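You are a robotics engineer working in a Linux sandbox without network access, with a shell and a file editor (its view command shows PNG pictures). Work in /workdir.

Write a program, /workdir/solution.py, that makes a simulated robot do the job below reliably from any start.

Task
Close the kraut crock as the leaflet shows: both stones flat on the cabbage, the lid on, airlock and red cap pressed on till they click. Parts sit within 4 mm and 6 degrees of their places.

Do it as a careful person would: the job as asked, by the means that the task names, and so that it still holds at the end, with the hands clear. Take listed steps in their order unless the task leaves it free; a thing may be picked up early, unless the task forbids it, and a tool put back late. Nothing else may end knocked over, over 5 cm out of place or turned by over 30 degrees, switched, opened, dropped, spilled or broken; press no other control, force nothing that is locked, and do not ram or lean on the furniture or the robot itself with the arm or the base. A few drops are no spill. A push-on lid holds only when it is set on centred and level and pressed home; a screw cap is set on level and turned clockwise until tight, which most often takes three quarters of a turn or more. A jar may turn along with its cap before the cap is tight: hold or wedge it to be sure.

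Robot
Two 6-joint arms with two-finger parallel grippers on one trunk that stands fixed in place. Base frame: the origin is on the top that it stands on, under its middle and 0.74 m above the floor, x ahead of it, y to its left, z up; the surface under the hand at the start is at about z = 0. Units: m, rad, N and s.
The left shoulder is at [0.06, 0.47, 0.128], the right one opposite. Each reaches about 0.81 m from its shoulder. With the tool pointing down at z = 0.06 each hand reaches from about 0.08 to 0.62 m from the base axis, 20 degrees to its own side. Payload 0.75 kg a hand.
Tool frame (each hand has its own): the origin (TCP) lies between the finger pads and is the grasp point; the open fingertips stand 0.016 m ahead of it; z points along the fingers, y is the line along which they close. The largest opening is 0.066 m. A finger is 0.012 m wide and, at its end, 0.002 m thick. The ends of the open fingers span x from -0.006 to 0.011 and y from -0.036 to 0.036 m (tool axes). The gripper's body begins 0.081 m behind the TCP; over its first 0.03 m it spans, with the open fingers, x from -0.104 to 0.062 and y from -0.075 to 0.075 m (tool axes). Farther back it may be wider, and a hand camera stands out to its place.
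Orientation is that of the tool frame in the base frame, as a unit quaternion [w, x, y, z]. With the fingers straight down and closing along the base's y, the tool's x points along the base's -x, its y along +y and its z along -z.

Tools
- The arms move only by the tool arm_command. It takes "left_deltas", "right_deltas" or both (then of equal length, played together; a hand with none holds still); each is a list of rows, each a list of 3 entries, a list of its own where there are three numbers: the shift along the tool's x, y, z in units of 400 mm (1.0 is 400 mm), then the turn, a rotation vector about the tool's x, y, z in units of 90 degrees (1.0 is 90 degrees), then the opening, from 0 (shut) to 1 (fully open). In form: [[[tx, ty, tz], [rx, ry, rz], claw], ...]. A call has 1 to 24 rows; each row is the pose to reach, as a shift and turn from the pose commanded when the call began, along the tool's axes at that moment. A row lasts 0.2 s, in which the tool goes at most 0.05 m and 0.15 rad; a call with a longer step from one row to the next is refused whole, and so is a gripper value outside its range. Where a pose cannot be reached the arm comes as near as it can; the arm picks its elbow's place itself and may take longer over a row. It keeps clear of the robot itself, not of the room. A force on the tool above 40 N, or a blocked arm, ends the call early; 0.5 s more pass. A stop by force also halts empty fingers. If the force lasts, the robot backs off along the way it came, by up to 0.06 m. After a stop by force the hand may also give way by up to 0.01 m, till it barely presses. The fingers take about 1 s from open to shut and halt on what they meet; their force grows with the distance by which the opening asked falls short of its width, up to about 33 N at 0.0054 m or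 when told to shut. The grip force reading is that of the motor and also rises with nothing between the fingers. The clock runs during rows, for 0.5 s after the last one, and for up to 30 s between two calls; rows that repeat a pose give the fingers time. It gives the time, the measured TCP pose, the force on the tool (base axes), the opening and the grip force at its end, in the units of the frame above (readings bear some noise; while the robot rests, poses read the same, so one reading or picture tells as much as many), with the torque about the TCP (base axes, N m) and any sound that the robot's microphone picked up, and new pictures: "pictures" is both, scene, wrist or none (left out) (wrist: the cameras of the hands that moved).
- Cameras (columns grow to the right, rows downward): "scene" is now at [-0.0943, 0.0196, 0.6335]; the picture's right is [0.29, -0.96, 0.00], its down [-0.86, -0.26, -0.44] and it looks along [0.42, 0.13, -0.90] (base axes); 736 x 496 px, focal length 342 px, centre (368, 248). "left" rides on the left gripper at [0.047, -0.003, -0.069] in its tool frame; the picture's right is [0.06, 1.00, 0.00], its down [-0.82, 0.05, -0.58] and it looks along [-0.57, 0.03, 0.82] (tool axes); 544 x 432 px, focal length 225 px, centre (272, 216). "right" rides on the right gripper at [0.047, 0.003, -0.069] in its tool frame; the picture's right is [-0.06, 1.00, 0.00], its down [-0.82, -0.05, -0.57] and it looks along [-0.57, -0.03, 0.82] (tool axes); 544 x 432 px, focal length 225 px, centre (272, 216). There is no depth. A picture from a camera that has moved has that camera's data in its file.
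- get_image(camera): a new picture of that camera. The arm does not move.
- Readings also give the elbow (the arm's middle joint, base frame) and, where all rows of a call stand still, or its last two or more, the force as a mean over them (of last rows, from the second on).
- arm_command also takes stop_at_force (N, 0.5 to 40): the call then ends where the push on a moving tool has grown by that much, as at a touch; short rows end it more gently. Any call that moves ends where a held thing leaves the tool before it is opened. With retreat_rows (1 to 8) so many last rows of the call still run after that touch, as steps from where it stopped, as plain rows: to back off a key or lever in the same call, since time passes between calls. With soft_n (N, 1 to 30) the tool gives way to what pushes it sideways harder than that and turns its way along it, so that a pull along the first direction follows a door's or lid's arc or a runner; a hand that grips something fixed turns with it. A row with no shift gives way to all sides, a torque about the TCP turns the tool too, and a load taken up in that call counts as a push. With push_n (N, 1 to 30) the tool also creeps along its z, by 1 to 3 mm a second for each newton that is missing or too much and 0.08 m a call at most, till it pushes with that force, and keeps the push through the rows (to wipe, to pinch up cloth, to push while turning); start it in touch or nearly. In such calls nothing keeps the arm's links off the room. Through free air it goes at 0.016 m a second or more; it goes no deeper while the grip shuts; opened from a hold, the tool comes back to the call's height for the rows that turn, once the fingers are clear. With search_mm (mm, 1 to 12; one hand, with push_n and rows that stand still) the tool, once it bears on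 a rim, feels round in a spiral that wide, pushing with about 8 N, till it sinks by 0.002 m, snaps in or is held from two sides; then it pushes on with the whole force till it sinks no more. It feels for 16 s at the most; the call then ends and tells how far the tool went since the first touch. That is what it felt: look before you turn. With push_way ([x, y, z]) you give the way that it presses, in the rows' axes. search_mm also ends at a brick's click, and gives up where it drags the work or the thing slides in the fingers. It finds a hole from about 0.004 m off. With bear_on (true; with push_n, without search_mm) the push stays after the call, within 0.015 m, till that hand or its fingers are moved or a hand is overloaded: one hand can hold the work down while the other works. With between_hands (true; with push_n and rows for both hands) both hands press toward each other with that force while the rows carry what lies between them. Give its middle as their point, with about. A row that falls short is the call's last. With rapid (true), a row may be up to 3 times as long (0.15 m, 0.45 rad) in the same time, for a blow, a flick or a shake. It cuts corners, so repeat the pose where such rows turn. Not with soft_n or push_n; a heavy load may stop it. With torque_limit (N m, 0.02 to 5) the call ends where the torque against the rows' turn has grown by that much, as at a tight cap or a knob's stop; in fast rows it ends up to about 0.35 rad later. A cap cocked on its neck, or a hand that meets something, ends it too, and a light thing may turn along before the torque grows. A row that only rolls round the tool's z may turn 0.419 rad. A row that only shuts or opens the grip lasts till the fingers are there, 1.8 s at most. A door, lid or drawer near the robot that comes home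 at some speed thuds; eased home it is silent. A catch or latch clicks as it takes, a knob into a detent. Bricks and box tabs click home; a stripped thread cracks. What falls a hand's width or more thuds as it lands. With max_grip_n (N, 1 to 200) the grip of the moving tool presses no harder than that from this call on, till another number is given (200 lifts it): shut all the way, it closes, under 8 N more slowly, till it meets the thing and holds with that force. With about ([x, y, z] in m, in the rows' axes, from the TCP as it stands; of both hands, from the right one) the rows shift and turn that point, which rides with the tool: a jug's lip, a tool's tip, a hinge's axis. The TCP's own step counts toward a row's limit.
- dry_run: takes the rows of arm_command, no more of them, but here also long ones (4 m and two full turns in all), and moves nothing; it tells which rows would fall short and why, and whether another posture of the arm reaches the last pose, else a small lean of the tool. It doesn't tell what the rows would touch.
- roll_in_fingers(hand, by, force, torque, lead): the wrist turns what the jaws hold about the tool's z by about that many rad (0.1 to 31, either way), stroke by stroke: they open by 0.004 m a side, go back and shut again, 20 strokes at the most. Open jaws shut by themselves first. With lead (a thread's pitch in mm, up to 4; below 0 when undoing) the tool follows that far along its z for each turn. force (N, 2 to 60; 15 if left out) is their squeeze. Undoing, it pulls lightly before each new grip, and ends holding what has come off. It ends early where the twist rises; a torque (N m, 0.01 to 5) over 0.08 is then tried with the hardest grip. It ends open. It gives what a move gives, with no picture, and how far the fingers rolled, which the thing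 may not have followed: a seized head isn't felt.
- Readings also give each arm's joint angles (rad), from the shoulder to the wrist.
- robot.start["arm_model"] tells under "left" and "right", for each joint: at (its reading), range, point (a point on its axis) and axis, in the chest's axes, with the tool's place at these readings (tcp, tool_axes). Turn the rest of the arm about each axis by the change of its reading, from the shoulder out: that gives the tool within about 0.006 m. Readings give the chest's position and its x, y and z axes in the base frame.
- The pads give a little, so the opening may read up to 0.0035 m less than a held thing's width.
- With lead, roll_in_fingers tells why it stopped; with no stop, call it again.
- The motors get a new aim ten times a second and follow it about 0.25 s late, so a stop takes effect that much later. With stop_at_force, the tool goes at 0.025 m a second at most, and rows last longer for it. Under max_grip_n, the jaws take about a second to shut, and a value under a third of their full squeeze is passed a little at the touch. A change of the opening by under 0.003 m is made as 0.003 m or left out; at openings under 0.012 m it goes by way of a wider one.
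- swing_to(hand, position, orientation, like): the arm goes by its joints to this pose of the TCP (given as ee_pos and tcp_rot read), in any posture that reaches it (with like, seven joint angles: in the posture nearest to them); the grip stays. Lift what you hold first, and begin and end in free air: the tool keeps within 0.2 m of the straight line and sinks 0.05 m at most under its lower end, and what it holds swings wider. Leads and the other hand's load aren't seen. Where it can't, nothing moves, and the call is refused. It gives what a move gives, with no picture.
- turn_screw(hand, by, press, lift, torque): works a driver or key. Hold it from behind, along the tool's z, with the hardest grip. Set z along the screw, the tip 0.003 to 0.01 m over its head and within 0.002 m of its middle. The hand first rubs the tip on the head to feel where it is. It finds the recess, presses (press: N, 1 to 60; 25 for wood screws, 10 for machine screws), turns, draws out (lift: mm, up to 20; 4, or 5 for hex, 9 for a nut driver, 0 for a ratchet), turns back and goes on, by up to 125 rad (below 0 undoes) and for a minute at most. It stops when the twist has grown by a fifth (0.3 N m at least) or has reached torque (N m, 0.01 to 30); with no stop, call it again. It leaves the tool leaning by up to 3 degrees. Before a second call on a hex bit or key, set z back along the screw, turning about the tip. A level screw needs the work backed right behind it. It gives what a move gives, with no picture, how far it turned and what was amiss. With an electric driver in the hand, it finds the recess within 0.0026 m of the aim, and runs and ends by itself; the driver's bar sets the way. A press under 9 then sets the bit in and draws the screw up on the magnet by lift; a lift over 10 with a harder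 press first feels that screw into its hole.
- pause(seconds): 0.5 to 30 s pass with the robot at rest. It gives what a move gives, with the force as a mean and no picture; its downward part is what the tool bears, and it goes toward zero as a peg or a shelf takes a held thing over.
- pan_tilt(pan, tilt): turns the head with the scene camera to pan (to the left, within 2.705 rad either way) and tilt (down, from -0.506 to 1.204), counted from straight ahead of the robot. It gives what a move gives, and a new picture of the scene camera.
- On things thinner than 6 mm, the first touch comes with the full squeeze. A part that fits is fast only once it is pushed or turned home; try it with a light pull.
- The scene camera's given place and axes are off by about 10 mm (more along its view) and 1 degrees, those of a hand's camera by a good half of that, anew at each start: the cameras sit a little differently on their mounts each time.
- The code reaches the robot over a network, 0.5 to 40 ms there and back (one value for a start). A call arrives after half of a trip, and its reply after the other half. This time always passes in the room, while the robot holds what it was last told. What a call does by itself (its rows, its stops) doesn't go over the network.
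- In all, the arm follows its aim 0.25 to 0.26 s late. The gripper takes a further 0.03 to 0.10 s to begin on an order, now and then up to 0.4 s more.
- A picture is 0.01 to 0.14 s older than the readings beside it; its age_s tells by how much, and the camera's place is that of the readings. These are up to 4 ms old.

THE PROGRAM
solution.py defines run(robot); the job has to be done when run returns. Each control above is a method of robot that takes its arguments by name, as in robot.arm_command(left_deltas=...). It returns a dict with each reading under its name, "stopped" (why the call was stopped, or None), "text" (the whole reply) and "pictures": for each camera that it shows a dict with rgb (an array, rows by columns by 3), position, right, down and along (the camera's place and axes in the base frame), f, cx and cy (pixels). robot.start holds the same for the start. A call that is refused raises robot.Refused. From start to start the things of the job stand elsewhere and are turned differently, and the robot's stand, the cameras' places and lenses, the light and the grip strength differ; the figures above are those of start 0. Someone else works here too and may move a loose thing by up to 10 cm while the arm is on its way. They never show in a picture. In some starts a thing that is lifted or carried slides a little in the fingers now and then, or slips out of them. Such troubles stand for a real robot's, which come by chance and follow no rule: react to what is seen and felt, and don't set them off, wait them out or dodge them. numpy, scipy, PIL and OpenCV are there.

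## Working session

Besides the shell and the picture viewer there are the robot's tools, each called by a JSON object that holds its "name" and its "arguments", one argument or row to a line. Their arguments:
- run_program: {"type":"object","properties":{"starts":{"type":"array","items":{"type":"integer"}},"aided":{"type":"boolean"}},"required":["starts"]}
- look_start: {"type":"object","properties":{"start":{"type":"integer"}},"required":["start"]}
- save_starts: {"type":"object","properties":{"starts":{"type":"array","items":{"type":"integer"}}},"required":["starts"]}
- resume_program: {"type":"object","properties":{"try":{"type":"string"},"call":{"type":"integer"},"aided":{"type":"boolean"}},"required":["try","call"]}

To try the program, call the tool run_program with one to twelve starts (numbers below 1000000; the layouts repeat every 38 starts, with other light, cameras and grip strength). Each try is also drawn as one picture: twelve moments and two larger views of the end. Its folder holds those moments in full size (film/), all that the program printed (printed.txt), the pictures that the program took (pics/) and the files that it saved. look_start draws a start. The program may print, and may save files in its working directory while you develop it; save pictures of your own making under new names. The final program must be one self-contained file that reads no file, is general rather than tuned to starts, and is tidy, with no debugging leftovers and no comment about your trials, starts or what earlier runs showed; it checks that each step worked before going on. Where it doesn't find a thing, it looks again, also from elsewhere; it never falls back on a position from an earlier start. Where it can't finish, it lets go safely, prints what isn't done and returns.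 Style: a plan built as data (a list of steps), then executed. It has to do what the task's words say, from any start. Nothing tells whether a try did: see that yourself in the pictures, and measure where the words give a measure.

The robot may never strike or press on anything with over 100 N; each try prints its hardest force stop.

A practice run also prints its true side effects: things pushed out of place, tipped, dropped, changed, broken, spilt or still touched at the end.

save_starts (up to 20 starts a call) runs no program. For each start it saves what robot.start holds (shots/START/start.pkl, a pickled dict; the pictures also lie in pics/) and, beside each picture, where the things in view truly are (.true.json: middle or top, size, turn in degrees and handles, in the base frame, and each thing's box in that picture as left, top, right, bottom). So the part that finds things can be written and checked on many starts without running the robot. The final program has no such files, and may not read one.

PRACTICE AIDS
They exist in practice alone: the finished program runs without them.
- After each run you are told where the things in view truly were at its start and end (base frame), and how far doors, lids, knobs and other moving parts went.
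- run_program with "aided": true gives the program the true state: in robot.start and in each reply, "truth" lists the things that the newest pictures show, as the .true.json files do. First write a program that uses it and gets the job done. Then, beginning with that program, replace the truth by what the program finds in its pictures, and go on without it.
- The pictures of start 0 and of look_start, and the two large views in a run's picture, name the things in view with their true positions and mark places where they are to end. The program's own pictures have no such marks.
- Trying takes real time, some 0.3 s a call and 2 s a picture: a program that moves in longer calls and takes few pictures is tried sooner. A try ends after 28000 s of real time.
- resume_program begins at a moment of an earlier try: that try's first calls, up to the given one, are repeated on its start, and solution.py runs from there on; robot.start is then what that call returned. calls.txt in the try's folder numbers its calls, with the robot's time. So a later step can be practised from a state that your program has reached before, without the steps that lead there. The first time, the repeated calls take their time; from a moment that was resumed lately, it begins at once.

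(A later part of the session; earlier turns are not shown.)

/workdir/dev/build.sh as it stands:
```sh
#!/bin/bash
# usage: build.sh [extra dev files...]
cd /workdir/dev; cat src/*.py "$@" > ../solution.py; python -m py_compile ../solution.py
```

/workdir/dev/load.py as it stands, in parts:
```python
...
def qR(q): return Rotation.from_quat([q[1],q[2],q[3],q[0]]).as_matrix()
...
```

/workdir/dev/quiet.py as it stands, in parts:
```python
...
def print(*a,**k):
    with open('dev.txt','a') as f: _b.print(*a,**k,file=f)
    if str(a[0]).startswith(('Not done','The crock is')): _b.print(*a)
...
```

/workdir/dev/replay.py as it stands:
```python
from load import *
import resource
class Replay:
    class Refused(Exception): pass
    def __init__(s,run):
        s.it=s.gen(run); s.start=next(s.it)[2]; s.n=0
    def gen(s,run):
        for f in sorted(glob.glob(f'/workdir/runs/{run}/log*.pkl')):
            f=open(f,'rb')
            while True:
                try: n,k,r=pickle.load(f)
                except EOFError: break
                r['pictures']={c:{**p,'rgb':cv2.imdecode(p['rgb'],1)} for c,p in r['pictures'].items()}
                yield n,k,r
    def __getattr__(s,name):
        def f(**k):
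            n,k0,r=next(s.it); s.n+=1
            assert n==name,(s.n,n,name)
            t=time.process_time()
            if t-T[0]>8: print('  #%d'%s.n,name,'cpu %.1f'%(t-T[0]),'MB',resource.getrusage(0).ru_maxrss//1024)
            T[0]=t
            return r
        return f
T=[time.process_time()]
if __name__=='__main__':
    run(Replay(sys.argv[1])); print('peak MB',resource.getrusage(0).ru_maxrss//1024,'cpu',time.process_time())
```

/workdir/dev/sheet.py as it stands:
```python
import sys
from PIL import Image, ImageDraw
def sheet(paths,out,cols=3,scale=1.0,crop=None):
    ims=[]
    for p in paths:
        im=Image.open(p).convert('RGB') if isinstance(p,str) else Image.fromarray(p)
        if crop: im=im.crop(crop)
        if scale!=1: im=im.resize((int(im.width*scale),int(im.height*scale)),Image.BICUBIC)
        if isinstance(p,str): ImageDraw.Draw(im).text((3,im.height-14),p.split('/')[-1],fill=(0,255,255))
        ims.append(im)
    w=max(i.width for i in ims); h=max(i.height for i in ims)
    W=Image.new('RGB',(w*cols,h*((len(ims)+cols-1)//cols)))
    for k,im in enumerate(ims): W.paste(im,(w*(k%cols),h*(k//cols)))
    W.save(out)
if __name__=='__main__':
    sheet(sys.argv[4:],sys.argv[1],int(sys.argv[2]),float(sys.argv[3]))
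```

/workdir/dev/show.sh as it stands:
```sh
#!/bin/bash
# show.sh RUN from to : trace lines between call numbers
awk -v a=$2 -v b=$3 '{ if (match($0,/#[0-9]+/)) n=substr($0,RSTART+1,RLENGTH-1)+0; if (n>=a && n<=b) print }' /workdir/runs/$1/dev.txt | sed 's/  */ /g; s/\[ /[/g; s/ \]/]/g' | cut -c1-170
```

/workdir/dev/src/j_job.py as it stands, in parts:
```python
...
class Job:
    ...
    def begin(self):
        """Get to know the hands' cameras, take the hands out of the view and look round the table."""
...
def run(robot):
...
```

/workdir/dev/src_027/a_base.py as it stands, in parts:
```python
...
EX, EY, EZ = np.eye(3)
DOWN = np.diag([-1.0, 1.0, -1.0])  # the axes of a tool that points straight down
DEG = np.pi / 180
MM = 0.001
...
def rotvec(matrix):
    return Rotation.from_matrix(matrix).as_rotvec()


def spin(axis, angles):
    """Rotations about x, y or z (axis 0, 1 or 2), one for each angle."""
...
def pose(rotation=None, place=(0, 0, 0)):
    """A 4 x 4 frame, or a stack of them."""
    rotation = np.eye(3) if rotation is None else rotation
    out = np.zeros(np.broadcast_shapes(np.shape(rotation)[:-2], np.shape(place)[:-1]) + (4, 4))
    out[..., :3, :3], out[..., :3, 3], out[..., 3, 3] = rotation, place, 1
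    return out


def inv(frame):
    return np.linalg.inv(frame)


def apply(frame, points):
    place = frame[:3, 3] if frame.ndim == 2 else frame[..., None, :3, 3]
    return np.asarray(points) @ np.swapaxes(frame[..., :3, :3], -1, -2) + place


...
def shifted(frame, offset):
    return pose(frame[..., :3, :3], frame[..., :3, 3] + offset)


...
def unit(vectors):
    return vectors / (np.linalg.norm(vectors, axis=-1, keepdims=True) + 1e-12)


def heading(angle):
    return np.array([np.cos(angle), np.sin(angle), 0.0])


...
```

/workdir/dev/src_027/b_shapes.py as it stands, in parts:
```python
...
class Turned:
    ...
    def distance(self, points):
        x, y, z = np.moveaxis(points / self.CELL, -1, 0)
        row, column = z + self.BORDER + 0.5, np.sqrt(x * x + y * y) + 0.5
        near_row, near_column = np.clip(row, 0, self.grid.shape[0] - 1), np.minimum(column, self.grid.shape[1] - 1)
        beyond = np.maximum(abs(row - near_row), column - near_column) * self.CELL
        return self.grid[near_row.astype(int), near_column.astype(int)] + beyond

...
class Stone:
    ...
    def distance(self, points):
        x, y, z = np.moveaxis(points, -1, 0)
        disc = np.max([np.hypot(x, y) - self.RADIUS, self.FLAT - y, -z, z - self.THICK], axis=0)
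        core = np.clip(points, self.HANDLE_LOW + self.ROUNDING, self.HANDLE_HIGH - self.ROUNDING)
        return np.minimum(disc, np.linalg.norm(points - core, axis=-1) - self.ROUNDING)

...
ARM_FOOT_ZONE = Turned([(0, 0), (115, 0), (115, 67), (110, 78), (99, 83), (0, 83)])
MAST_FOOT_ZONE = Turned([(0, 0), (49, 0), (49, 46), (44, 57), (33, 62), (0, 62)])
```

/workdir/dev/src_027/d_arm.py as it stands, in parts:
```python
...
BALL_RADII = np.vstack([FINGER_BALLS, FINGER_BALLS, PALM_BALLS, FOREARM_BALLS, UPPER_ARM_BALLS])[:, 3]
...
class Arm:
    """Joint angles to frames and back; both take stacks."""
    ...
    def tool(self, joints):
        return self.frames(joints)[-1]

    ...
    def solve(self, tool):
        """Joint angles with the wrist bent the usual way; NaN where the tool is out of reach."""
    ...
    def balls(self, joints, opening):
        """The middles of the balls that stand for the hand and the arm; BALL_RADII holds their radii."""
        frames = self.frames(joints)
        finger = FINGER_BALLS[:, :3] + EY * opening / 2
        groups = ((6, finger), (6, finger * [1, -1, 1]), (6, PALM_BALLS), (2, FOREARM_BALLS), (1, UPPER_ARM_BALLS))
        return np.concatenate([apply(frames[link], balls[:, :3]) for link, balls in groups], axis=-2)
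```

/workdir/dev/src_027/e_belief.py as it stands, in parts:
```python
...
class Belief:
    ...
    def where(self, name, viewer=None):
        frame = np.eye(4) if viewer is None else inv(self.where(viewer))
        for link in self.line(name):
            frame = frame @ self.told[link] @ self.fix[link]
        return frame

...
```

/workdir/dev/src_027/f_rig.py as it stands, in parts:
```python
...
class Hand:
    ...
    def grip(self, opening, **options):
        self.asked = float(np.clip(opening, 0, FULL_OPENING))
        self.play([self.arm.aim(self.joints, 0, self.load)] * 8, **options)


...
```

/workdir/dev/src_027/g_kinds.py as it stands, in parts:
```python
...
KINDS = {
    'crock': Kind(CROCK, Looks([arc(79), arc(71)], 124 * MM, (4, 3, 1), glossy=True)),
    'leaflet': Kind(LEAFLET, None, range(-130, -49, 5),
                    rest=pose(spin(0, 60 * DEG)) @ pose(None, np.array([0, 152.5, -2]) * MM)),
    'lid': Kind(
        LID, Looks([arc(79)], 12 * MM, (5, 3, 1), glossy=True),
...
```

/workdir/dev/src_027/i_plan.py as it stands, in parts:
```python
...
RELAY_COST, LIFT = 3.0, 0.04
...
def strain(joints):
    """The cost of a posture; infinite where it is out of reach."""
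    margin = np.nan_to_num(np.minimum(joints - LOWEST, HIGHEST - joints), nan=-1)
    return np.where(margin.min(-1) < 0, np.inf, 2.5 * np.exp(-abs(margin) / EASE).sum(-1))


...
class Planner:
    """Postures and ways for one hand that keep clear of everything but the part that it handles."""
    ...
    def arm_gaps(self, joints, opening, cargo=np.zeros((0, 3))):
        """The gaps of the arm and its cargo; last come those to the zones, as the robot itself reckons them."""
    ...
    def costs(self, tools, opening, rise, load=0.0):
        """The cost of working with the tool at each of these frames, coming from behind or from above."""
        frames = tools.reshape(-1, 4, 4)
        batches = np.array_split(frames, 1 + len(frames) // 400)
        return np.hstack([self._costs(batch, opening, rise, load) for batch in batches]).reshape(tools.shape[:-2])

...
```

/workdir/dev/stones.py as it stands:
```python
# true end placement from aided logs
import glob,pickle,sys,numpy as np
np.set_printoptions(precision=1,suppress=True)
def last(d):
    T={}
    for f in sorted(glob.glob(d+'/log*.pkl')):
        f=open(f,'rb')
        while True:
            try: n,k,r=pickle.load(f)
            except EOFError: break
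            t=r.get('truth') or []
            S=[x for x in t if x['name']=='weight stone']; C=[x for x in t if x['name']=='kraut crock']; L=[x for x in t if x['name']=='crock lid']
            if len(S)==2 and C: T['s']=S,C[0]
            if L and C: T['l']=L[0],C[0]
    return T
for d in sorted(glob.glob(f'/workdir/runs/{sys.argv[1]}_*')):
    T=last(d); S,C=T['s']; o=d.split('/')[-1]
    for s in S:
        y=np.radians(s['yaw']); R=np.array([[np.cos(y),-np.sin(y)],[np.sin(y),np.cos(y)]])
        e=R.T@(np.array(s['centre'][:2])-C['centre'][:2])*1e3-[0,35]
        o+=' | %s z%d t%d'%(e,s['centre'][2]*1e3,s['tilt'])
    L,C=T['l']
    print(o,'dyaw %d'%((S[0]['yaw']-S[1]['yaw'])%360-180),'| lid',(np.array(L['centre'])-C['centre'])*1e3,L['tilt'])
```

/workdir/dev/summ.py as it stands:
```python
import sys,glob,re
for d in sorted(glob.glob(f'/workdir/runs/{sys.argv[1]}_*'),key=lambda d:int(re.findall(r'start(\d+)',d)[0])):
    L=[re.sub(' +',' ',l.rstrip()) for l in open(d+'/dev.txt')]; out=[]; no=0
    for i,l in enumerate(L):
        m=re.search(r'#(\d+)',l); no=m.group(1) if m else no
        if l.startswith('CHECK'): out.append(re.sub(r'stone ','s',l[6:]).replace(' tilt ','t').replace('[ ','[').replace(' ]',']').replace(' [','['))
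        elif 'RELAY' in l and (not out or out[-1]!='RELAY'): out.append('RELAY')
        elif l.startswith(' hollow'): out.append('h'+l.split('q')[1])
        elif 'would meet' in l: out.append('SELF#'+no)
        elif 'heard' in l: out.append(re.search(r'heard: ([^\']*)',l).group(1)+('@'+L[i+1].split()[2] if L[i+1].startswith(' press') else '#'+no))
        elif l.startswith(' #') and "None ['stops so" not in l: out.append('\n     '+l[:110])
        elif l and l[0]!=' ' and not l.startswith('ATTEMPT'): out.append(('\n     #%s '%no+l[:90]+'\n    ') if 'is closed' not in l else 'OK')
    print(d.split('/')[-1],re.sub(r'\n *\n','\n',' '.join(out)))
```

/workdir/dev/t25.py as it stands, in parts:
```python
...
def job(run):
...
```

```bash
cd /workdir/dev; rm -rf src_027; cp -r src src_027; python summ.py 027 | cut -c1-200; python stones.py 027 | cut -c1-160
```

```text
027_start3017 s1[0. 0.6 0.1]t1.1 s2[-0.1 2.4 1.1]t0.8 
      #85 arm_command stopped in row 4 (right hand): the held thing left the tool; the commanded pose is now the me 
     #85 lid: the right hand was stopped: stopped in row 4 (right hand): the held thing left the to
     lid[0. 0.5 1.5]t0.1 RELAY 
     #123 airlock: the airlock is not seen where it should be
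     snap@15 h0.21 cap[-1.1 0. -2.]t1.0 snap@24 OK
027_start3018 s1[-0.4 1.3 -0.1]t0.2 
      #47 arm_command stopped in row 6 (right hand): the held thing left the tool; the commanded pose is now the me 
     #47 stone 2: the right hand was stopped: stopped in row 6 (right hand): the held thing left th
     RELAY 
      #89 arm_command stopped in row 6 (right hand): the held thing left the tool; the commanded pose is now the me 
     #89 stone 2: the right hand was stopped: stopped in row 6 (right hand): the held thing left th
     s2[-1.2 -0.5 0.4]t0.9 lid[-0.5 -1. 1.1]t0.0 snap@18 h0.04 cap[1.8 -0.2 1.]t1.7 snap@28 OK
027_start3019 s1[0.6 -1.3 0.]t1.1 s2[-0.2 -1.9 1.4]t0.5 lid[2.7 0. 2.1]t0.3 snap@22 h0.33 snap@15 OK
027_start3020 s1[-0.3 -1. -0.5]t0.7 
     #42 stone 2: the stone 2 is not seen where it should be
     s2[0. -0.1 0.]t0.9 
     #87 lid: the lid is not seen where it should be
     lid[0.3 -0.3 0.3]t0.1 snap@18 h0.27 cap[0.7 -1. -1.]t0.4 snap@28 OK
027_start3021 
     #10 stone 1: the stone 1 is not seen where it should be
     s1[1. 1.2 -0.2]t1.2 s2[-0. 0.6 -0.4]t1.1 lid[0.3 -0.9 1.4]t0.2 snap@18 h0.32 cap[-0.4 -0.5 -0.6]t0.1 snap@28 OK
027_start3022 
     #11 stone 1: the stone 1 is not seen where it should be
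      #28 arm_command stopped in row 6 (left hand): the held thing left the tool; the commanded pose is now the mea 
     #28 stone 1: the left hand was stopped: stopped in row 6 (left hand): the held thing left the 
      #46 arm_command stopped in row 5 (left hand): the held thing left the tool; the commanded pose is now the mea 
     #46 stone 1: the left hand was stopped: stopped in row 5 (left hand): the held thing left the 
     RELAY s1[1.8 -0.5 -0.1]t0.9 s2[3.6 -1.7 0.7]t1.7 
     #135 stone 2: the stone 2 does not sit right
     s2[3. -0.8 1.1]t0.3 lid[-0.3 0.1 1.1]t0.1 snap@18 SELF#214 
     #214 cap: the right arm fell short
     SELF#229 
     #229 cap: the right arm fell short
     SELF#244 
     #244 cap: the right arm fell short
     SELF#259 
     #259 cap: the right arm fell short
     SELF#273 
     #273 cap: the right arm fell short
     SELF#288 
     #288 cap: the right arm fell short
     SELF#303 
     #303 cap: the right arm fell short
     SELF#317 
     #317 cap: the right arm fell short
     #323 Not done: cap
    
027_start3023 s1[0.1 0.2 -0.3]t0.8 s2[2.5 -0.8 0.8]t0.6 
     #83 lid: the lid is not seen where it should be
     lid[0.5 1.6 0.7]t0.2 snap@18 h0.06 cap[0.3 -0.7 -1.2]t2.5 snap@19 OK
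027_start3024 s1[-0.1 -0.4 -0.2]t1.1 s2[1.4 1.5 0.4]t1.0 lid[-0.2 -0.9 -0.4]t0.3 RELAY snap@15 h0.41 snap@15 OK
027_start3025 s1[0.2 -0.7 -0.4]t0.9 s2[0.2 -0.2 0.1]t0.9 lid[-1.5 0.7 2.6]t0.6 RELAY 
     #139 airlock: the airlock is not seen where it should be
     snap@15 h0.33 snap@15 OK
027_start3026 
     #14 stone 1: the stone 1 is not seen where it should be
     s1[1.4 -1.8 -0.8]t0.6 s2[-1.1 -0.5 0.5]t0.7 lid[-1.2 -0.3 -0.2]t0.2 RELAY snap@15 h0.25 cap[-1.3 0.1 -1.1]t0.5 snap@24 OK
027_start3027 s1[0.1 -0.3 -0.5]t1.3 RELAY s2[-0.5 0.1 0.9]t0.7 
     #92 lid: the lid is not seen where it should be
     lid[0.3 0.5 1.4]t0.5 snap@18 h0.28 snap@15 OK
027_start3028 s1[-1.4 -0.1 -0.3]t1.1 s2[-0.1 -0.7 0.]t0.3 lid[0.5 0.4 1.3]t0.1 snap@15 h0.46 cap[0.1 0. 0.2]t0.4 snap@19 OK
027_start3017 | [ 2.6 -0.4] z89 t0 | [-1.5 -0.2] z89 t0 dyaw 0 | lid [ 1. -1. 74.] 0
027_start3018 | [-1.4 -1.1] z89 t0 | [1.4 0.4] z89 t0 dyaw 0 | lid [ 0. -2. 74.] 0
027_start3019 | [ 1.1 -1. ] z89 t0 | [-0.1  0.8] z89 t0 dyaw 0 | lid [ 0.  0. 74.] 0
027_start3020 | [ 1.8 -1.6] z89 t0 | [-2.6 -1.1] z89 t0 dyaw -1 | lid [-1. -1. 74.] 0
027_start3021 | [1.6 2. ] z89 t0 | [-1. -1.] z89 t0 dyaw 1 | lid [ 0. -2. 74.] 0
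027_start3022 | [2.8 1.8] z89 t0 | [-1.4 -1.1] z89 t0 dyaw 0 | lid [ 1. -2. 74.] 0
027_start3023 | [0.3 3. ] z89 t0 | [ 2. -0.] z89 t0 dyaw -1 | lid [ 1. -1. 74.] 0
027_start3024 | [ 1.4 -1.5] z89 t0 | [-0.6 -0. ] z89 t0 dyaw -1 | lid [-2.  0. 74.] 0
027_start3025 | [0.1 0.2] z89 t0 | [0.1 0.2] z89 t0 dyaw 0 | lid [ 1. -1. 74.] 0
027_start3026 | [-0.8  0.3] z89 t0 | [-0.8  0.3] z89 t0 dyaw 0 | lid [-1.  0. 74.] 0
027_start3027 | [ 1.5 -0.5] z89 t0 | [ 0. -0.] z89 t0 dyaw 1 | lid [ 0. -1. 74.] 0
027_start3028 | [-1.  0.] z89 t0 | [0. 1.] z89 t0 dyaw 0 | lid [ 0. -1. 74.] 0
```

```bash
cd /workdir/dev; ./show.sh 027_start3022 205 322 | grep "choose\|move\|#2.. arm_c\|#3.. arm_c\|r cap\|travel" | head -40 | cut -c1-200; for d in ../runs/0[12]*; do n=${d##*start}; [ $((n%38)) = 20 ] && echo $d $(tail -1 $d/printed.txt); done; grep -l "robot's body" ../runs/*/dev.txt
```

```text
 move #206 r [337.5 -115. 219.1] miss [-1.6 0.8 -2.5 -0.1 0.2 -0.] F [-2.7 -1.3 -2.] o60.2
 choose cap right tool z [0.03, -0.17, -0.98] 
 travel #208 r [68.1 -327.9 171.2] [1.57, -0.59, 2.3, -0.06, 1.62, -0.21] miss [-11. -8. 11. 5. -9. -13.]
 see #209 r cap True q0.99 sh1.00 sur [1 1] [-0.1 -1. 2.1 0.6 -0.2 -0.1] true [67 -342 7] t0 err [3.8 -1.4 0.]
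 choose cap right tool z [0.03, -0.17, -0.98] 
 travel #210 r [68.3 -328.7 87.6] [1.57, -0.48, 2.53, -0.06, 1.29, -0.21] miss [-3. -9. 6. 3. -5. -8.]
 see #211 r cap True q0.99 sh1.00 sur [2 2] [0.4 -1. 1.1 0.7 0.6 0.3] true [67 -342 7] t0 err [3.8 -1.4 0.]
 move #212 r [69.3 -334.6 46.5] miss [0.5 -0.1 0.4 -0.1 -0. 0.] F [-0.3 -0.5 1.9] o52.2
 see #213 r cap True q0.93 sh1.00 sur [8 8] [-0. -0.2 1.2 -2.1 -0.8 -0.3] true [67 -342 7] t0 err [3.9 -1.5 0.]
 #214 arm_command None ["right hand out of reach, approached as far as the arm can: row 2 (row 2: the arm would meet the robot's body; short by 0.009 m and 0.0 rad)"]
 move #219 r [68.4 -325.8 96.7] miss [0.5 -1. -1.2 -0.1 -0.1 -0.1] F [0.3 0.1 -2.6] o52.2
 travel #221 r [279.8 -469. 278.3] [0.02, -0.43, 1.83, -0.03, 1.77, -0.03] miss [-13. -7. 1. 3. 5. -7.]
 choose cap right tool z [0.03, -0.17, -0.98] 
 travel #223 r [69.4 -326.7 170.5] [1.56, -0.58, 2.3, -0.06, 1.62, -0.22] miss [1. -13. 10. 1. -0. -7.]
 see #224 r cap True q1.00 sh1.00 sur [0 0] [0.1 -0.8 1. 0.7 -0.1 -0.1] true [67 -342 7] t0 err [3.9 -1.5 0.]
 choose cap right tool z [0.03, -0.17, -0.98] 
 travel #225 r [68.4 -327.3 88.1] [1.57, -0.48, 2.53, -0.06, 1.29, -0.21] miss [-2. -12. 9. 1. -2. -9.]
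 see #226 r cap True q0.99 sh1.00 sur [0 0] [0.2 -0.4 0.8 -0.1 0.5 0.2] true [67 -342 7] t0 err [3.9 -1.5 0.]
 move #227 r [69.4 -334.7 46.5] miss [0.1 0.8 -0.3 -0.1 0. 0.1] F [-0.7 0.7 2.5] o52.2
 see #228 r cap True q0.96 sh1.00 sur [7 7] [-0. 0.2 1. -1.8 -0.1 -0.] true [67 -342 7] t0 err [4. -1.5 0.]
 #229 arm_command None ["right hand out of reach, approached as far as the arm can: row 1 (row 1: the arm would meet the robot's body; short by 0.003 m and 0.0 rad)"]
 move #234 r [67.9 -325.1 95.7] miss [0.6 -0. -0.9 -0.1 0.1 -0.1] F [0.6 0.9 -2.3] o52.2
 travel #236 r [280.4 -470. 278.7] [0.01, -0.43, 1.83, -0.03, 1.76, -0.03] miss [-9. -6. 1. 3. 8. -9.]
 choose cap right tool z [0.03, -0.17, -0.98] 
 travel #238 r [68.7 -327.2 170.8] [1.57, -0.59, 2.3, -0.06, 1.62, -0.21] miss [-11. -12. 10. 6. -2. -17.]
 see #239 r cap True q0.99 sh1.00 sur [0 0] [0.1 -0.9 0.9 0.6 0.2 0.1] true [67 -342 7] t0 err [4. -1.5 0.]
 choose cap right tool z [0.03, -0.17, -0.98] 
 travel #240 r [67.8 -328.1 88.] [1.57, -0.49, 2.53, -0.06, 1.29, -0.2] miss [-10. -5. 3. 2. 2. -12.]
 see #241 r cap True q0.99 sh1.00 sur [1 1] [0.1 -0.1 0.2 0.8 0.7 0.3] true [67 -342 7] t0 err [4. -1.5 0.]
 move #242 r [69.5 -334.7 46.5] miss [-0.5 0.5 0.6 0.2 -0. 0.2] F [0. 0.6 1.6] o52.2
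 see #243 r cap True q0.95 sh1.00 sur [7 7] [0. 0.1 1. -1.8 -0.1 0.] true [67 -342 7] t0 err [4.1 -1.5 0.]
 #244 arm_command None ["right hand out of reach, approached as far as the arm can: row 2 (row 2: the arm would meet the robot's body; short by 0.008 m and 0.0 rad)"]
 move #249 r [67.6 -325.7 95.] miss [1. -0.5 -0.8 -0.1 -0.1 -0.3] F [-0.6 -0.6 -1.9] o52.2
 travel #251 r [280.5 -469.7 278.4] [0.01, -0.43, 1.83, -0.03, 1.76, -0.03] miss [-11. -9. 1. 3. 6. -10.]
 choose cap right tool z [-0.09, -0.15, -0.98] 
 travel #253 r [79.9 -329.2 171.2] [1.38, -0.6, 2.31, 0.02, 1.61, 0.28] miss [-13. -11. 10. 8. -2. -15.]
 see #254 r cap True q0.99 sh1.00 sur [0 0] [0.1 -0.8 0.1 0.8 -0.1 -0.1] true [67 -342 7] t0 err [4.1 -1.5 0.]
 choose cap right tool z [-0.09, -0.15, -0.98] 
 travel #255 r [78.7 -329.6 87.3] [1.38, -0.49, 2.54, 0.02, 1.29, 0.28] miss [-17. -11. 6. 6. 1. -24.]
 see #256 r cap True q0.99 sh1.00 sur [2 2] [-0.1 -0.9 0.3 1.1 -0.4 -0.2] true [67 -342 7] t0 err [3.9 -1.4 0.]
../runs/016_start20 The crock is closed.
../runs/021_start1008 The crock is closed.
../runs/027_start3022 Not done: cap
../runs/014_start5/dev.txt
../runs/016_start2/dev.txt
../runs/016_start24/dev.txt
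../runs/016_start28/dev.txt
../runs/016_start5/dev.txt
../runs/019_start24/dev.txt
../runs/019_start30/dev.txt
../runs/020_start24/dev.txt
../runs/020_start30/dev.txt
../runs/027_start3022/dev.txt
```

```bash
cd /workdir/dev; cat pics.py; python pics.py 027_start3022 206 213 228
```

```text
from load import *
L=readlog(sys.argv[1]); ims=[]
want=[int(a) for a in sys.argv[4:]]
for i,(n,k,r) in enumerate(L):
    for c,p in r['pictures'].items():
        if (not want and i) or i in want:
            im=p['rgb'].copy(); cv2.putText(im,f'{i} {c}',(4,16),0,.55,(0,255,255),2); ims.append(im)
sheet(ims,'/tmp/s.png',int(sys.argv[2]),float(sys.argv[3]))bash:  8987 Killed                     python pics.py 027_start3022 206 213 228
```

View /tmp/s.png

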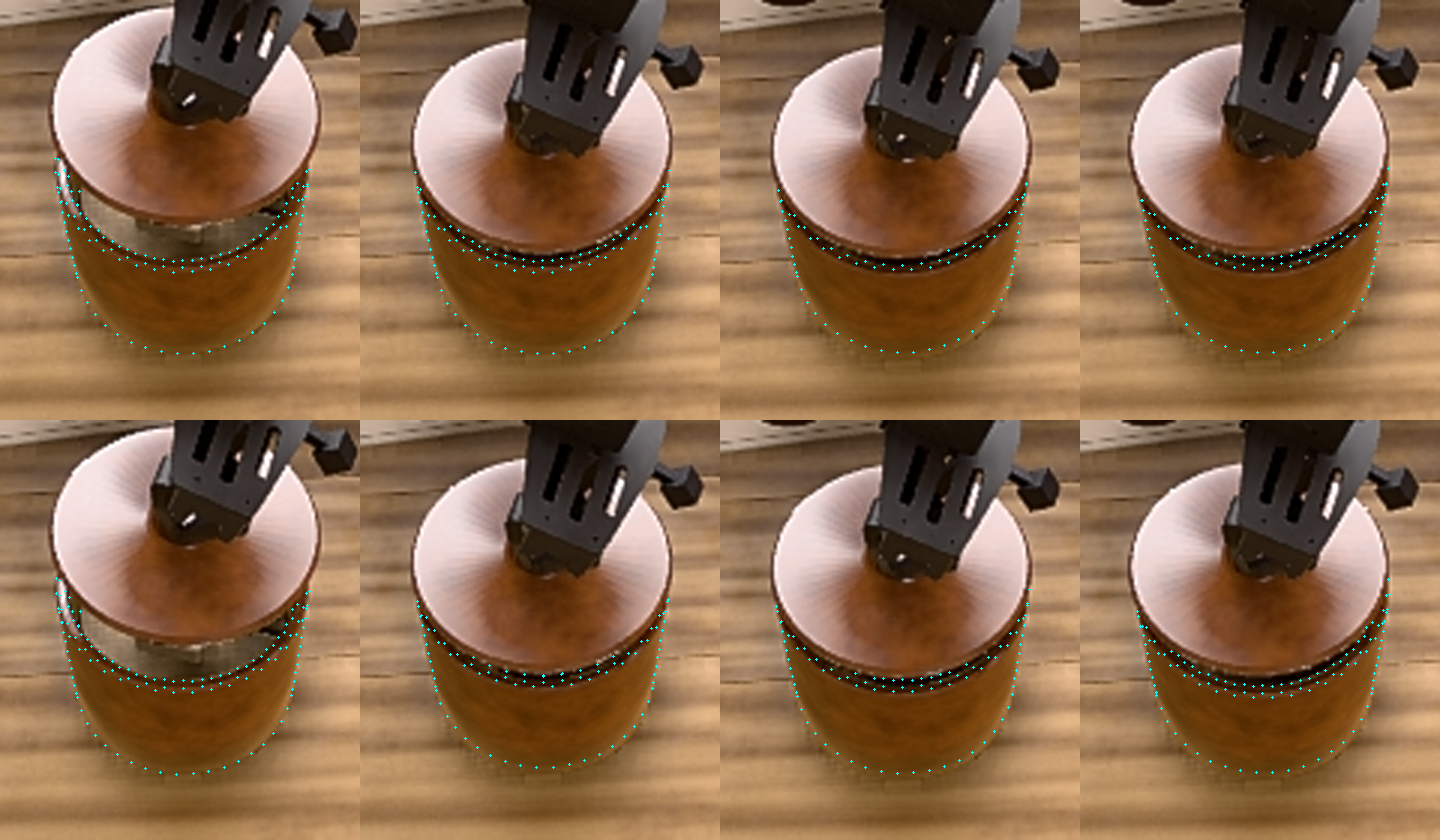

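```bash
cd /workdir/dev; python pics.py 027_start3022 2 0.9 207 209; cat > t53.py <<'EOF'
# state at the cap's choice
from replay import *
r=Replay('027_start3022'); ch=Job.choose
def g(j,st):
    if st.part=='cap' and r.n>=209:
        j.rig.robot=None; pickle.dump(j,open('/tmp/job.pkl','wb')); sys.exit()
    return ch(j,st)
Job.choose=g; run(r)
EOF
python t53.py | tail -1; cat > t54.py <<'EOF'
from load import *
j=pickle.load(open('/tmp/job.pkl','rb')); H=KINDS['cap'].handling; C=j.belief.where('cap')
for h in j.rig.hands:
    P=Planner(j.world,h,'cap'); print(h.name,'errors deg',(h.posture-h.joints)/DEG, 'read-true',(h.arm.tool(h.joints)-h.tool)[:3,3]/MM)
    T=C@H.grips; c=P.costs(T,H.gape,LIFT); q=h.arm.solve(T); s=strain(q-P.errors)
    for i in np.argsort(np.minimum(c,1e3)+np.minimum(s,1e3)*1e-3)[:7]:
        g=P.arm_gaps(np.nan_to_num(q[i:i+1]),H.gape)[0]
        print('  %.1f'%c[i],'strain %.1f'%s[i],'z',T[i,:3,2].round(2),'x',T[i,:3,0].round(2),'gap %.1f'%(g[1:-2].min()/MM),g[1:-2].argmin(),'zone %.1f'%(g[-2]/MM),q[i].round(2))
EOF
python t54.py
```

```text
stone 1: the left hand was stopped: stopped in row 5 (left hand): the held thing left the tool; the commanded pose is now the measured oneTraceback (most recent call last):
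  File "/workdir/dev/t53.py", line 8, in <module>
    Job.choose=g; run(r)
                  ~~~^^^
  File "/workdir/dev/src/j_job.py", line 383, in run
    if not job.carry_out(step):
           ~~~~~~~~~~~~~^^^^^^
  File "/workdir/dev/src/j_job.py", line 339, in carry_out
    seated = self.attempt(step)
  File "/workdir/dev/src/j_job.py", line 297, in attempt
    self.lay(hand, step, seat)
    ~~~~~~~~^^^^^^^^^^^^^^^^^^
  File "/workdir/dev/src/j_job.py", line 201, in lay
    self.steer(hand, lambda: above(side, height), lambda: self.watch(hand, step), tolerance, name)
    ~~~~~~~~~~^^^^^^^^^^^^^^^^^^^^^^^^^^^^^^^^^^^^^^^^^^^^^^^^^^^^^^^^^^^^^^^^^^^^^^^^^^^^^^^^^^^^
  File "/workdir/dev/src/j_job.py", line 60, in steer
    look()
    ~~~~^^
  File "/workdir/dev/src/j_job.py", line 201, in <lambda>
    self.steer(hand, lambda: above(side, height), lambda: self.watch(hand, step), tolerance, name)
                                                          ~~~~~~~~~~^^^^^^^^^^^^
  File "/workdir/dev/src/j_job.py", line 222, in watch
    self.expect(self.rig.hand_sight(hand), [step.part, *step.landmarks])
                ~~~~~~~~~~~~~~~~~~~^^^^^^
  File "/workdir/dev/src/f_rig.py", line 167, in hand_sight
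    sight = Sight(self.picture(hand.name), hand.name)
                  ~~~~~~~~~~~~^^^^^^^^^^^
  File "/workdir/dev/src/f_rig.py", line 155, in picture
    return self.robot.get_image(camera=camera)['pictures'][camera]
           ~~~~~~~~~~~~~~~~~~~~^^^^^^^^^^^^^^^
  File "/workdir/dev/replay.py", line 18, in f
    assert n==name,(s.n,n,name)
           ^^^^^^^
AssertionError: (130, 'arm_command', 'get_image')
Traceback (most recent call last):
  File "/workdir/dev/t54.py", line 2, in <module>
    j=pickle.load(open('/tmp/job.pkl','rb')); H=KINDS['cap'].handling; C=j.belief.where('cap')
                  ~~~~^^^^^^^^^^^^^^^^^^^^^
FileNotFoundError: [Errno 2] No such file or directory: '/tmp/job.pkl'
```

View /tmp/s.png

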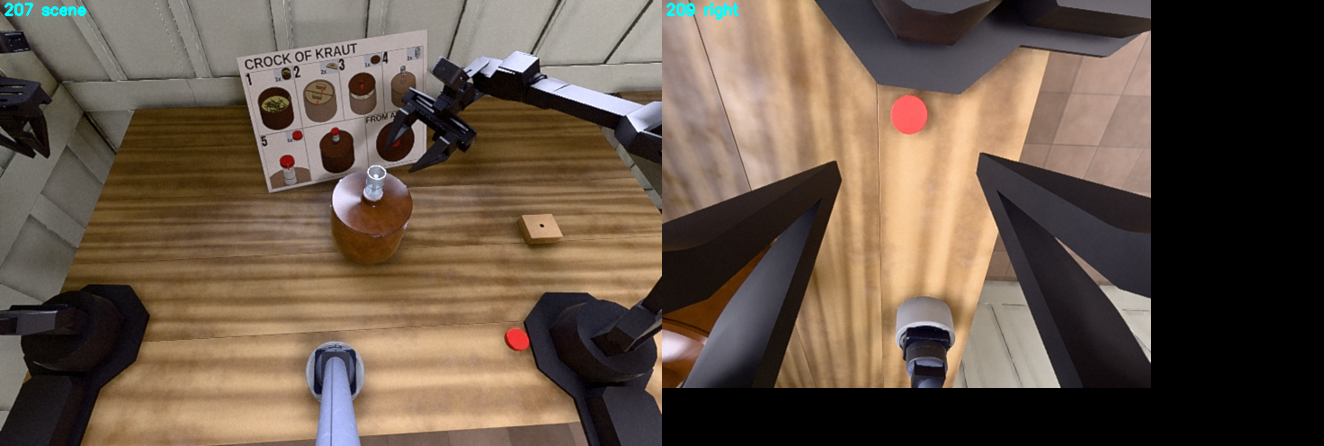

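```bash
cd /workdir/dev; grep -l dry_run *.py; cat e6.py | head -40; python - <<'EOF'
from replay import *
r=Replay('027_start3022')
for i,(n,k,x) in enumerate(r.it,1):
    if i in(212,214,229,259,288,317): print(i,x['right_ee_pos'],qR(x['right_tcp_rot'])[:,2],qR(x['right_tcp_rot'])[:,0],np.hypot(x['right_ee_pos'][0]-.06,x['right_ee_pos'][1]+.47))
print(r.start['arm_model']['right']['point'][1], r.start['chest position'])
EOF
```

```text
e6.py
import pickle as _pk
def run(robot):
    job=Job(robot); job.begin(); h=job.rig.hands[1]; rng=np.random.default_rng(int(robot.start['left_ee_pos'][0]*1e4)); out=[]
    P=Planner(job.world,h)
    while len(out)<700:
        c=h.arm.shoulder*[1,1,0] if len(out)%3 else np.zeros(3)
        p=c+heading(rng.uniform(-.5,2.0) if len(out)%3 else rng.uniform(-2,.3))*rng.uniform(.06,.26)+EZ*rng.choice([.02,.02,.08,.16])
        T=pose(spin(2,rng.uniform(0,6.3))@spin(1,rng.uniform(-.55,.55))@spin(0,rng.uniform(-.2,.2))@DOWN,p); q=h.arm.solve(T)
        if not np.isfinite(strain(q)): continue
        g=P.arm_gaps(q,.066)[2:].min()
        if not -.015<g<.06: continue
        S=inv(h.arm.tool(h.aim)); qs=np.linspace(h.aim,P.raised(q,.28),4)[1:].tolist()+[q]
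        rows=[[(s[:3,3]/.4).tolist(),(rotvec(s[:3,:3])*2/np.pi).tolist(),1] for s in S@h.arm.tool(np.array(qs))]
        try: out.append((q,robot.dry_run(right_deltas=rows)['text']))
        except robot.Refused as e: out.append((q,'REF '+str(e)))
    _pk.dump(out,open('dry.pkl','wb'))
212 [0.0738, -0.3358, 0.0474] [ 0.059 -0.194 -0.979] [ 0.224 -0.953  0.203] 0.13490767213172125
214 [0.0738, -0.3358, 0.0474] [ 0.059 -0.194 -0.979] [ 0.224 -0.953  0.203] 0.13490767213172125
229 [0.0734, -0.3349, 0.0464] [ 0.059 -0.191 -0.98 ] [ 0.225 -0.954  0.2  ] 0.13576291835401888
259 [0.0773, -0.3388, 0.0379] [-0.064 -0.181 -0.981] [-0.448 -0.873  0.191] 0.1323356716837905
288 [0.0725, -0.3364, 0.0472] [ 0.063 -0.19  -0.98 ] [ 0.22  -0.955  0.199] 0.13418349376879407
317 [0.0774, -0.3383, 0.0375] [-0.055 -0.177 -0.983] [-0.447 -0.876  0.182] 0.13284445791977922
[0.06, -0.47, 0.0] [0.0001, -0.0001, 0.128]
```

```bash
cd /workdir/dev; cat > e7.py <<'EOF'
import pickle as _pk
def run(robot):
    job=Job(robot); job.begin(); h=job.rig.hands[1]; out=[]; P=Planner(job.world,h)
    def ok(T,claw):
        q=h.arm.solve(T)
        if not np.isfinite(q).all() or abs(q[5])>3.1: return None,'x'
        S=inv(h.arm.tool(h.aim)); out_=h.arm.solve(shifted(T,unit((T[:3,3]-h.arm.shoulder)*[1,1,0])*.1))
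        qs=np.linspace(h.aim,out_,5)[1:].tolist()+[q]
        rows=[[(s[:3,3]/.4).tolist(),(rotvec(s[:3,:3])*2/np.pi).tolist(),claw] for s in S@h.arm.tool(np.array(qs))]
        try: t=robot.dry_run(right_deltas=rows)['text']
        except robot.Refused as e: return None,str(e)
        out.append((q,claw,t)); return 'row 5' not in t,t
    def edge(az,turn,lean,z=.02,claw=.8,side=0):
        lo,hi=.09,.218
        for _ in range(6):
            r=(lo+hi)/2; R=spin(2,az*DEG)@spin(0,side*DEG)@spin(1,lean*DEG)@spin(2,turn*DEG)@DOWN
            g,t=ok(pose(R,h.arm.foot[:3,3]+heading(az*DEG)*r+EZ*z),claw)
            if g is None: return -1
            if g: hi=r
            else: lo=r
        return round(hi*1e3)
    for turn in(0,30,60,90,120,150,175): print('turn',turn,[edge(88,turn,l) for l in(-10,0,10,20,30,40)])
    print('z',[edge(88,0,10,z) for z in(.01,.02,.03,.04,.05,.06,.08,.1)])
    print('z lean0',[edge(88,0,0,z) for z in(.01,.02,.03,.04,.05,.06,.08,.1)])
    print('az',[edge(a,0,10) for a in(-45,0,30,60,120)])
    print('claw',[edge(88,0,10,.02,0),edge(88,90,10,.02,0)])
    h.grip(0); print('shut',[edge(88,0,10,.02,0),edge(88,90,10,.02,0)])
    print({o[2][:150] for o in out[:6]})
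    _pk.dump(out,open('dry.pkl','wb'))
EOF
./build.sh e7.py
```

```text
(no output)
```

{"name": "run_program", "arguments": {
  "starts": [3022],
  "aided": true
}}

```text
start 3022: the program ran to its end; ended at 20 s after 408 calls; force stops 0; side effects: none; picture: runs/028_start3022/film.png
truly, at the start (base frame, m): kraut crock middle [0.297, -0.066, 0.063], turned 41.0 degrees; weight stone middle [0.342, 0.179, 0.017], turned -75.0 degrees; weight stone middle [0.158, 0.269, 0.017], turned -32.0 degrees; crock lid middle [0.293, -0.303, 0.02], turned -93.0 degrees; airlock middle [0.104, -0.183, 0.016], turned 39.0 degrees; airlock cap middle [0.067, -0.342, 0.007], turned 33.0 degrees; kraut crock leaflet middle [0.56, -0.007, 0.133], turned -74.0 degrees; drilled block middle [0.31, -0.458, 0.014], turned -86.0 degrees
truly, at the end (base frame, m): kraut crock middle [0.297, -0.066, 0.063], turned 41.0 degrees; weight stone middle [0.342, 0.179, 0.017], turned -75.0 degrees; weight stone middle [0.158, 0.269, 0.017], turned -32.0 degrees; crock lid middle [0.293, -0.303, 0.02], turned -93.0 degrees; airlock middle [0.104, -0.183, 0.016], turned 39.0 degrees; airlock cap middle [0.067, -0.342, 0.007], turned 33.0 degrees; drilled block middle [0.31, -0.458, 0.014], turned -86.0 degrees
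turn 0 [180, 134, 124, 118, 116, 114]
turn 30 [168, 160, 150, 140, 134, 134]
turn 60 [194, 174, 164, 154, 146, 144]
turn 90 [198, 168, 158, 150, 144, 142]
turn 120 [92, 92, 92, 92, 92, 92]
turn 150 [92, 92, 92, 92, 92, 92]
turn 175 [92, 92, 92, 92, 92, 92]
z [140, 124, 124, 124, 122, 122, 120, 122]
z lean0 [166, 134, 134, 134, 128, 124, 120, 118]
az [130, 128, 124, 128, 122]
claw [124, 158]
shut [130, 126]
{"right hand would fall short: row 5 (row 5: the arm would meet the robot's body; short by 0.028 m and 0.0 rad; no clear posture reaches the last pose f", "right hand would fall short: row 5 (row 5: the arm would meet the robot's body; short by 0.003 m and 0.0 rad; no clear posture reaches the last pose f", "right hand would fall short: row 5 (row 5: the arm would meet the robot's body; short by 0.011 m and 0.0 rad; no clear posture reaches the last pose f", 'every row is in reach'}
```

```bash
cd /workdir/dev; python - <<'EOF'
import pickle,re,collections
D=pickle.load(open('/workdir/runs/028_start3022/dry.pkl','rb'))
C=collections.Counter(re.sub(r'\d+\.\d+','#',t)[:330] for q,c,t in D)
for t,n in C.most_common(6): print(n,t)
EOF
cat > e7.py <<'EOF'
import pickle as _pk
def run(robot):
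    job=Job(robot); job.begin(); h=job.rig.hands[1]; out=[]; rng=np.random.default_rng(int(robot.start['left_ee_pos'][0]*1e4))
    def ok(T,away):
        q=h.arm.solve(T); q1=h.arm.solve(shifted(T,away))
        if not np.isfinite(strain(q)) or not np.isfinite(q1).all(): return None
        S=inv(h.arm.tool(h.aim)); n=2+int(abs(q1-h.aim).max()/.5)
        qs=np.linspace(h.aim,q1,n)[1:].tolist()+[q]
        rows=[[(s[:3,3]/.4).tolist(),(rotvec(s[:3,:3])*2/np.pi).tolist(),h.asked/.066] for s in S@h.arm.tool(np.array(qs))]
        try: t=robot.dry_run(right_deltas=rows)['text']
        except robot.Refused as e: return None
        if t.startswith('every'): return True
        return False if f"short: row {n} (row {n}: the arm would meet the robot's body" in t else None
    for o in(.036,.052,.064):
        h.grip(o); n=len(out)+90
        while len(out)<n:
            foot=len(out)%3>0; c=h.arm.foot[:3,3]*foot; az=rng.uniform(-.5,1.9) if foot else rng.uniform(-2,.3); z=rng.choice([.012,.018,.025,.035,.05,.08])
            R=spin(2,az+rng.normal()*.6)@spin(1,rng.uniform(-.1,.7))@spin(2,rng.uniform(0,6.3) if rng.random()<.6 else rng.normal()*.4)@DOWN
            lo,hi=(.1,.19) if foot else (.035,.125); seen=set()
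            for _ in range(6):
                r=(lo+hi)/2; T=pose(R,c+heading(az)*r+EZ*z); g=ok(T,heading(az)*.1); seen.add(g)
                if g is None: break
                if g: hi=r
                else: lo=r
            if seen=={True,False}: out.append((foot,h.opening,az,pose(R,c+heading(az)*(lo+hi)/2+EZ*z)))
    _pk.dump(out,open('dry.pkl','wb'))
EOF
./build.sh e7.py
```

```text
161 every row is in reach
56 right hand would fall short: row 4, 5 (row 4: joint 6 at its end (1 is at the shoulder); short by # m and # rad; no clear posture reaches the last pose from here)
55 right hand would fall short: row 5 (row 5: the arm would meet the robot's body; short by # m and # rad; no clear posture reaches the last pose from here; it does with the tool turned by [-#, -#, #] rad about the base axes)
34 right hand would fall short: row 5 (row 5: the arm would meet the robot's body; short by # m and # rad; no clear posture reaches the last pose from here)
22 right hand would fall short: row 3, 4, 5 (row 3: joint 6 at its end (1 is at the shoulder); short by # m and # rad; no clear posture reaches the last pose from here)
19 right hand would fall short: row 5 (row 5: the arm would meet the robot's body; short by # m and # rad; no clear posture reaches the last pose from here; it does with the tool turned by [-#, #, #] rad about the base axes)
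```

{"name": "run_program", "arguments": {
  "starts": [3022],
  "aided": true
}}

```text
start 3022: the program ran to its end; ended at 34 s after 1670 calls; force stops 0; side effects: none; picture: runs/029_start3022/film.png
truly, at the start (base frame, m): kraut crock middle [0.297, -0.066, 0.063], turned 41.0 degrees; weight stone middle [0.342, 0.179, 0.017], turned -75.0 degrees; weight stone middle [0.158, 0.269, 0.017], turned -32.0 degrees; crock lid middle [0.293, -0.303, 0.02], turned -93.0 degrees; airlock middle [0.104, -0.183, 0.016], turned 39.0 degrees; airlock cap middle [0.067, -0.342, 0.007], turned 33.0 degrees; kraut crock leaflet middle [0.56, -0.007, 0.133], turned -74.0 degrees; drilled block middle [0.31, -0.458, 0.014], turned -86.0 degrees
truly, at the end (base frame, m): kraut crock middle [0.297, -0.066, 0.063], turned 41.0 degrees; weight stone middle [0.342, 0.179, 0.017], turned -75.0 degrees; weight stone middle [0.158, 0.269, 0.017], turned -32.0 degrees; crock lid middle [0.293, -0.303, 0.02], turned -93.0 degrees; airlock middle [0.104, -0.183, 0.016], turned 39.0 degrees; airlock cap middle [0.067, -0.342, 0.007], turned 33.0 degrees; drilled block middle [0.31, -0.458, 0.014], turned -86.0 degrees
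```

```bash
cd /workdir/dev; cat > t55.py <<'EOF'
from load import *
from scipy.optimize import least_squares
D=pickle.load(open('/workdir/runs/029_start3022/dry.pkl','rb')); arm=Arm([.06,-.47,.128])
foot=np.array([d[0] for d in D]); O=np.array([d[1] for d in D]); T=np.array([d[3] for d in D]); q=arm.solve(T)
outer=slice(-6)
G=np.array([((ARM_FOOT_ZONE.distance(apply(inv(arm.foot),arm.balls(a,o))) if f else MAST_FOOT_ZONE.distance(arm.balls(a,o)))-BALL_RADII)[outer] for f,a,o in zip(foot,q,O)])/MM
for f in(True,False): print('now',f,np.percentile(G[foot==f].min(1),[0,5,25,50,75,95,100]).round(1),np.bincount(G[foot==f].argmin(1)))
Tm=T.copy(); Tm[:,:3,3]=(T[:,:3,3]-np.outer(foot,arm.foot[:3,3]))/MM
def model(p,NF,full=False):
    R=np.where(foot,p[0],p[2])[:,None]; H=np.where(foot,p[1],p[3])[:,None]; F=p[4:4+4*NF].reshape(-1,4); B=p[4+4*NF:].reshape(-1,4)
    P=[];r=[]
    for x,y,z,rr in F:
        for s in(1,-1): P.append(np.c_[0*O+x,s*(y+O/2/MM),0*O+z]); r.append(rr)
    for x,y,z,rr in B:
        for s in(1,.5,0,-.5,-1): P.append(np.c_[0*O+x,0*O+s*y,0*O+z]); r.append(rr)
    W=np.einsum('nij,knj->nki',Tm[:,:3,:3],np.array(P))+Tm[:,None,:3,3]
    a,b=np.hypot(W[...,0],W[...,1])-R,W[...,2]-H
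    d=np.hypot(np.maximum(a,0),np.maximum(b,0))+np.minimum(np.maximum(a,b),0)-r
    return d if full else d.min(1)
rng=np.random.default_rng(0)
for NF,NB in((2,1),(3,2)):
    best=None
    for k in range(14):
        p0=np.r_[100,70,35,50,np.array([(0,3,-5,25),(0,8,-45,35),(0,5,-25,30)][:NF]).ravel(),np.array([(0,58,-98,35),(54,0,-71,30)][:NB]).ravel()]; p1=p0+rng.normal(size=len(p0))*5
        s=least_squares(lambda p:np.r_[model(p,NF),(p-p0)*.02],p1,loss='soft_l1',max_nfev=60)
        if best is None or s.cost<best.cost: best=s
    e=model(best.x,NF); print(best.x.round(1).reshape(-1,4).tolist()); print([np.percentile(e[foot==f],[0,5,25,50,75,95,100]).round(1) for f in(True,False)],np.bincount(model(best.x,NF,1).argmin(1)))
EOF
python t55.py
```

```text
now True [-15.8 -10.   -2.8   1.5   4.6  12.6  19.1] [33  8 10 14  3 52  3  5 24  3  0  0  0  0  0  0  0  0  0  0 25]
now False [-6.5 -2.9  3.1  6.5 10.3 28.2 50.3] [34  5  7 14  0 16  3  7  3  0  0  0  0  0  0  0  0  0  0  0  1]
[[175.1, 142.1, 110.3, 135.5], [1.5, 1.9, -2.5, -50.2], [0.1, 0.3, -59.4, -33.1], [-9.3, 37.8, -118.7, -5.7]]
[array([-15. ,  -9.5,  -3.1,   0. ,   2.7,   6.6,  12.6]), array([-12.3,  -5.1,  -2.1,  -0.1,   2.8,  13.4,  33.4])] [79 64 33 35 15 10 10 11 13]
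[[143.0, 107.1, 77.2, 106.4], [-0.1, -5.7, -11.5, -13.5], [1.2, 2.8, -53.7, -2.8], [9.8, 12.7, 1.3, -28.5], [-48.5, 19.2, -168.6, 79.8], [25.0, -9.0, -113.8, 20.4]]
[array([-17.9,  -9.2,  -2.6,  -0. ,   2.6,   6.3,  12. ]), array([-13. ,  -5.6,  -1.6,  -0.2,   2.5,   8. ,  34.4])] [41 42 37 42 38 27  9  2  2  2  8  4  2  1  1 12]
```

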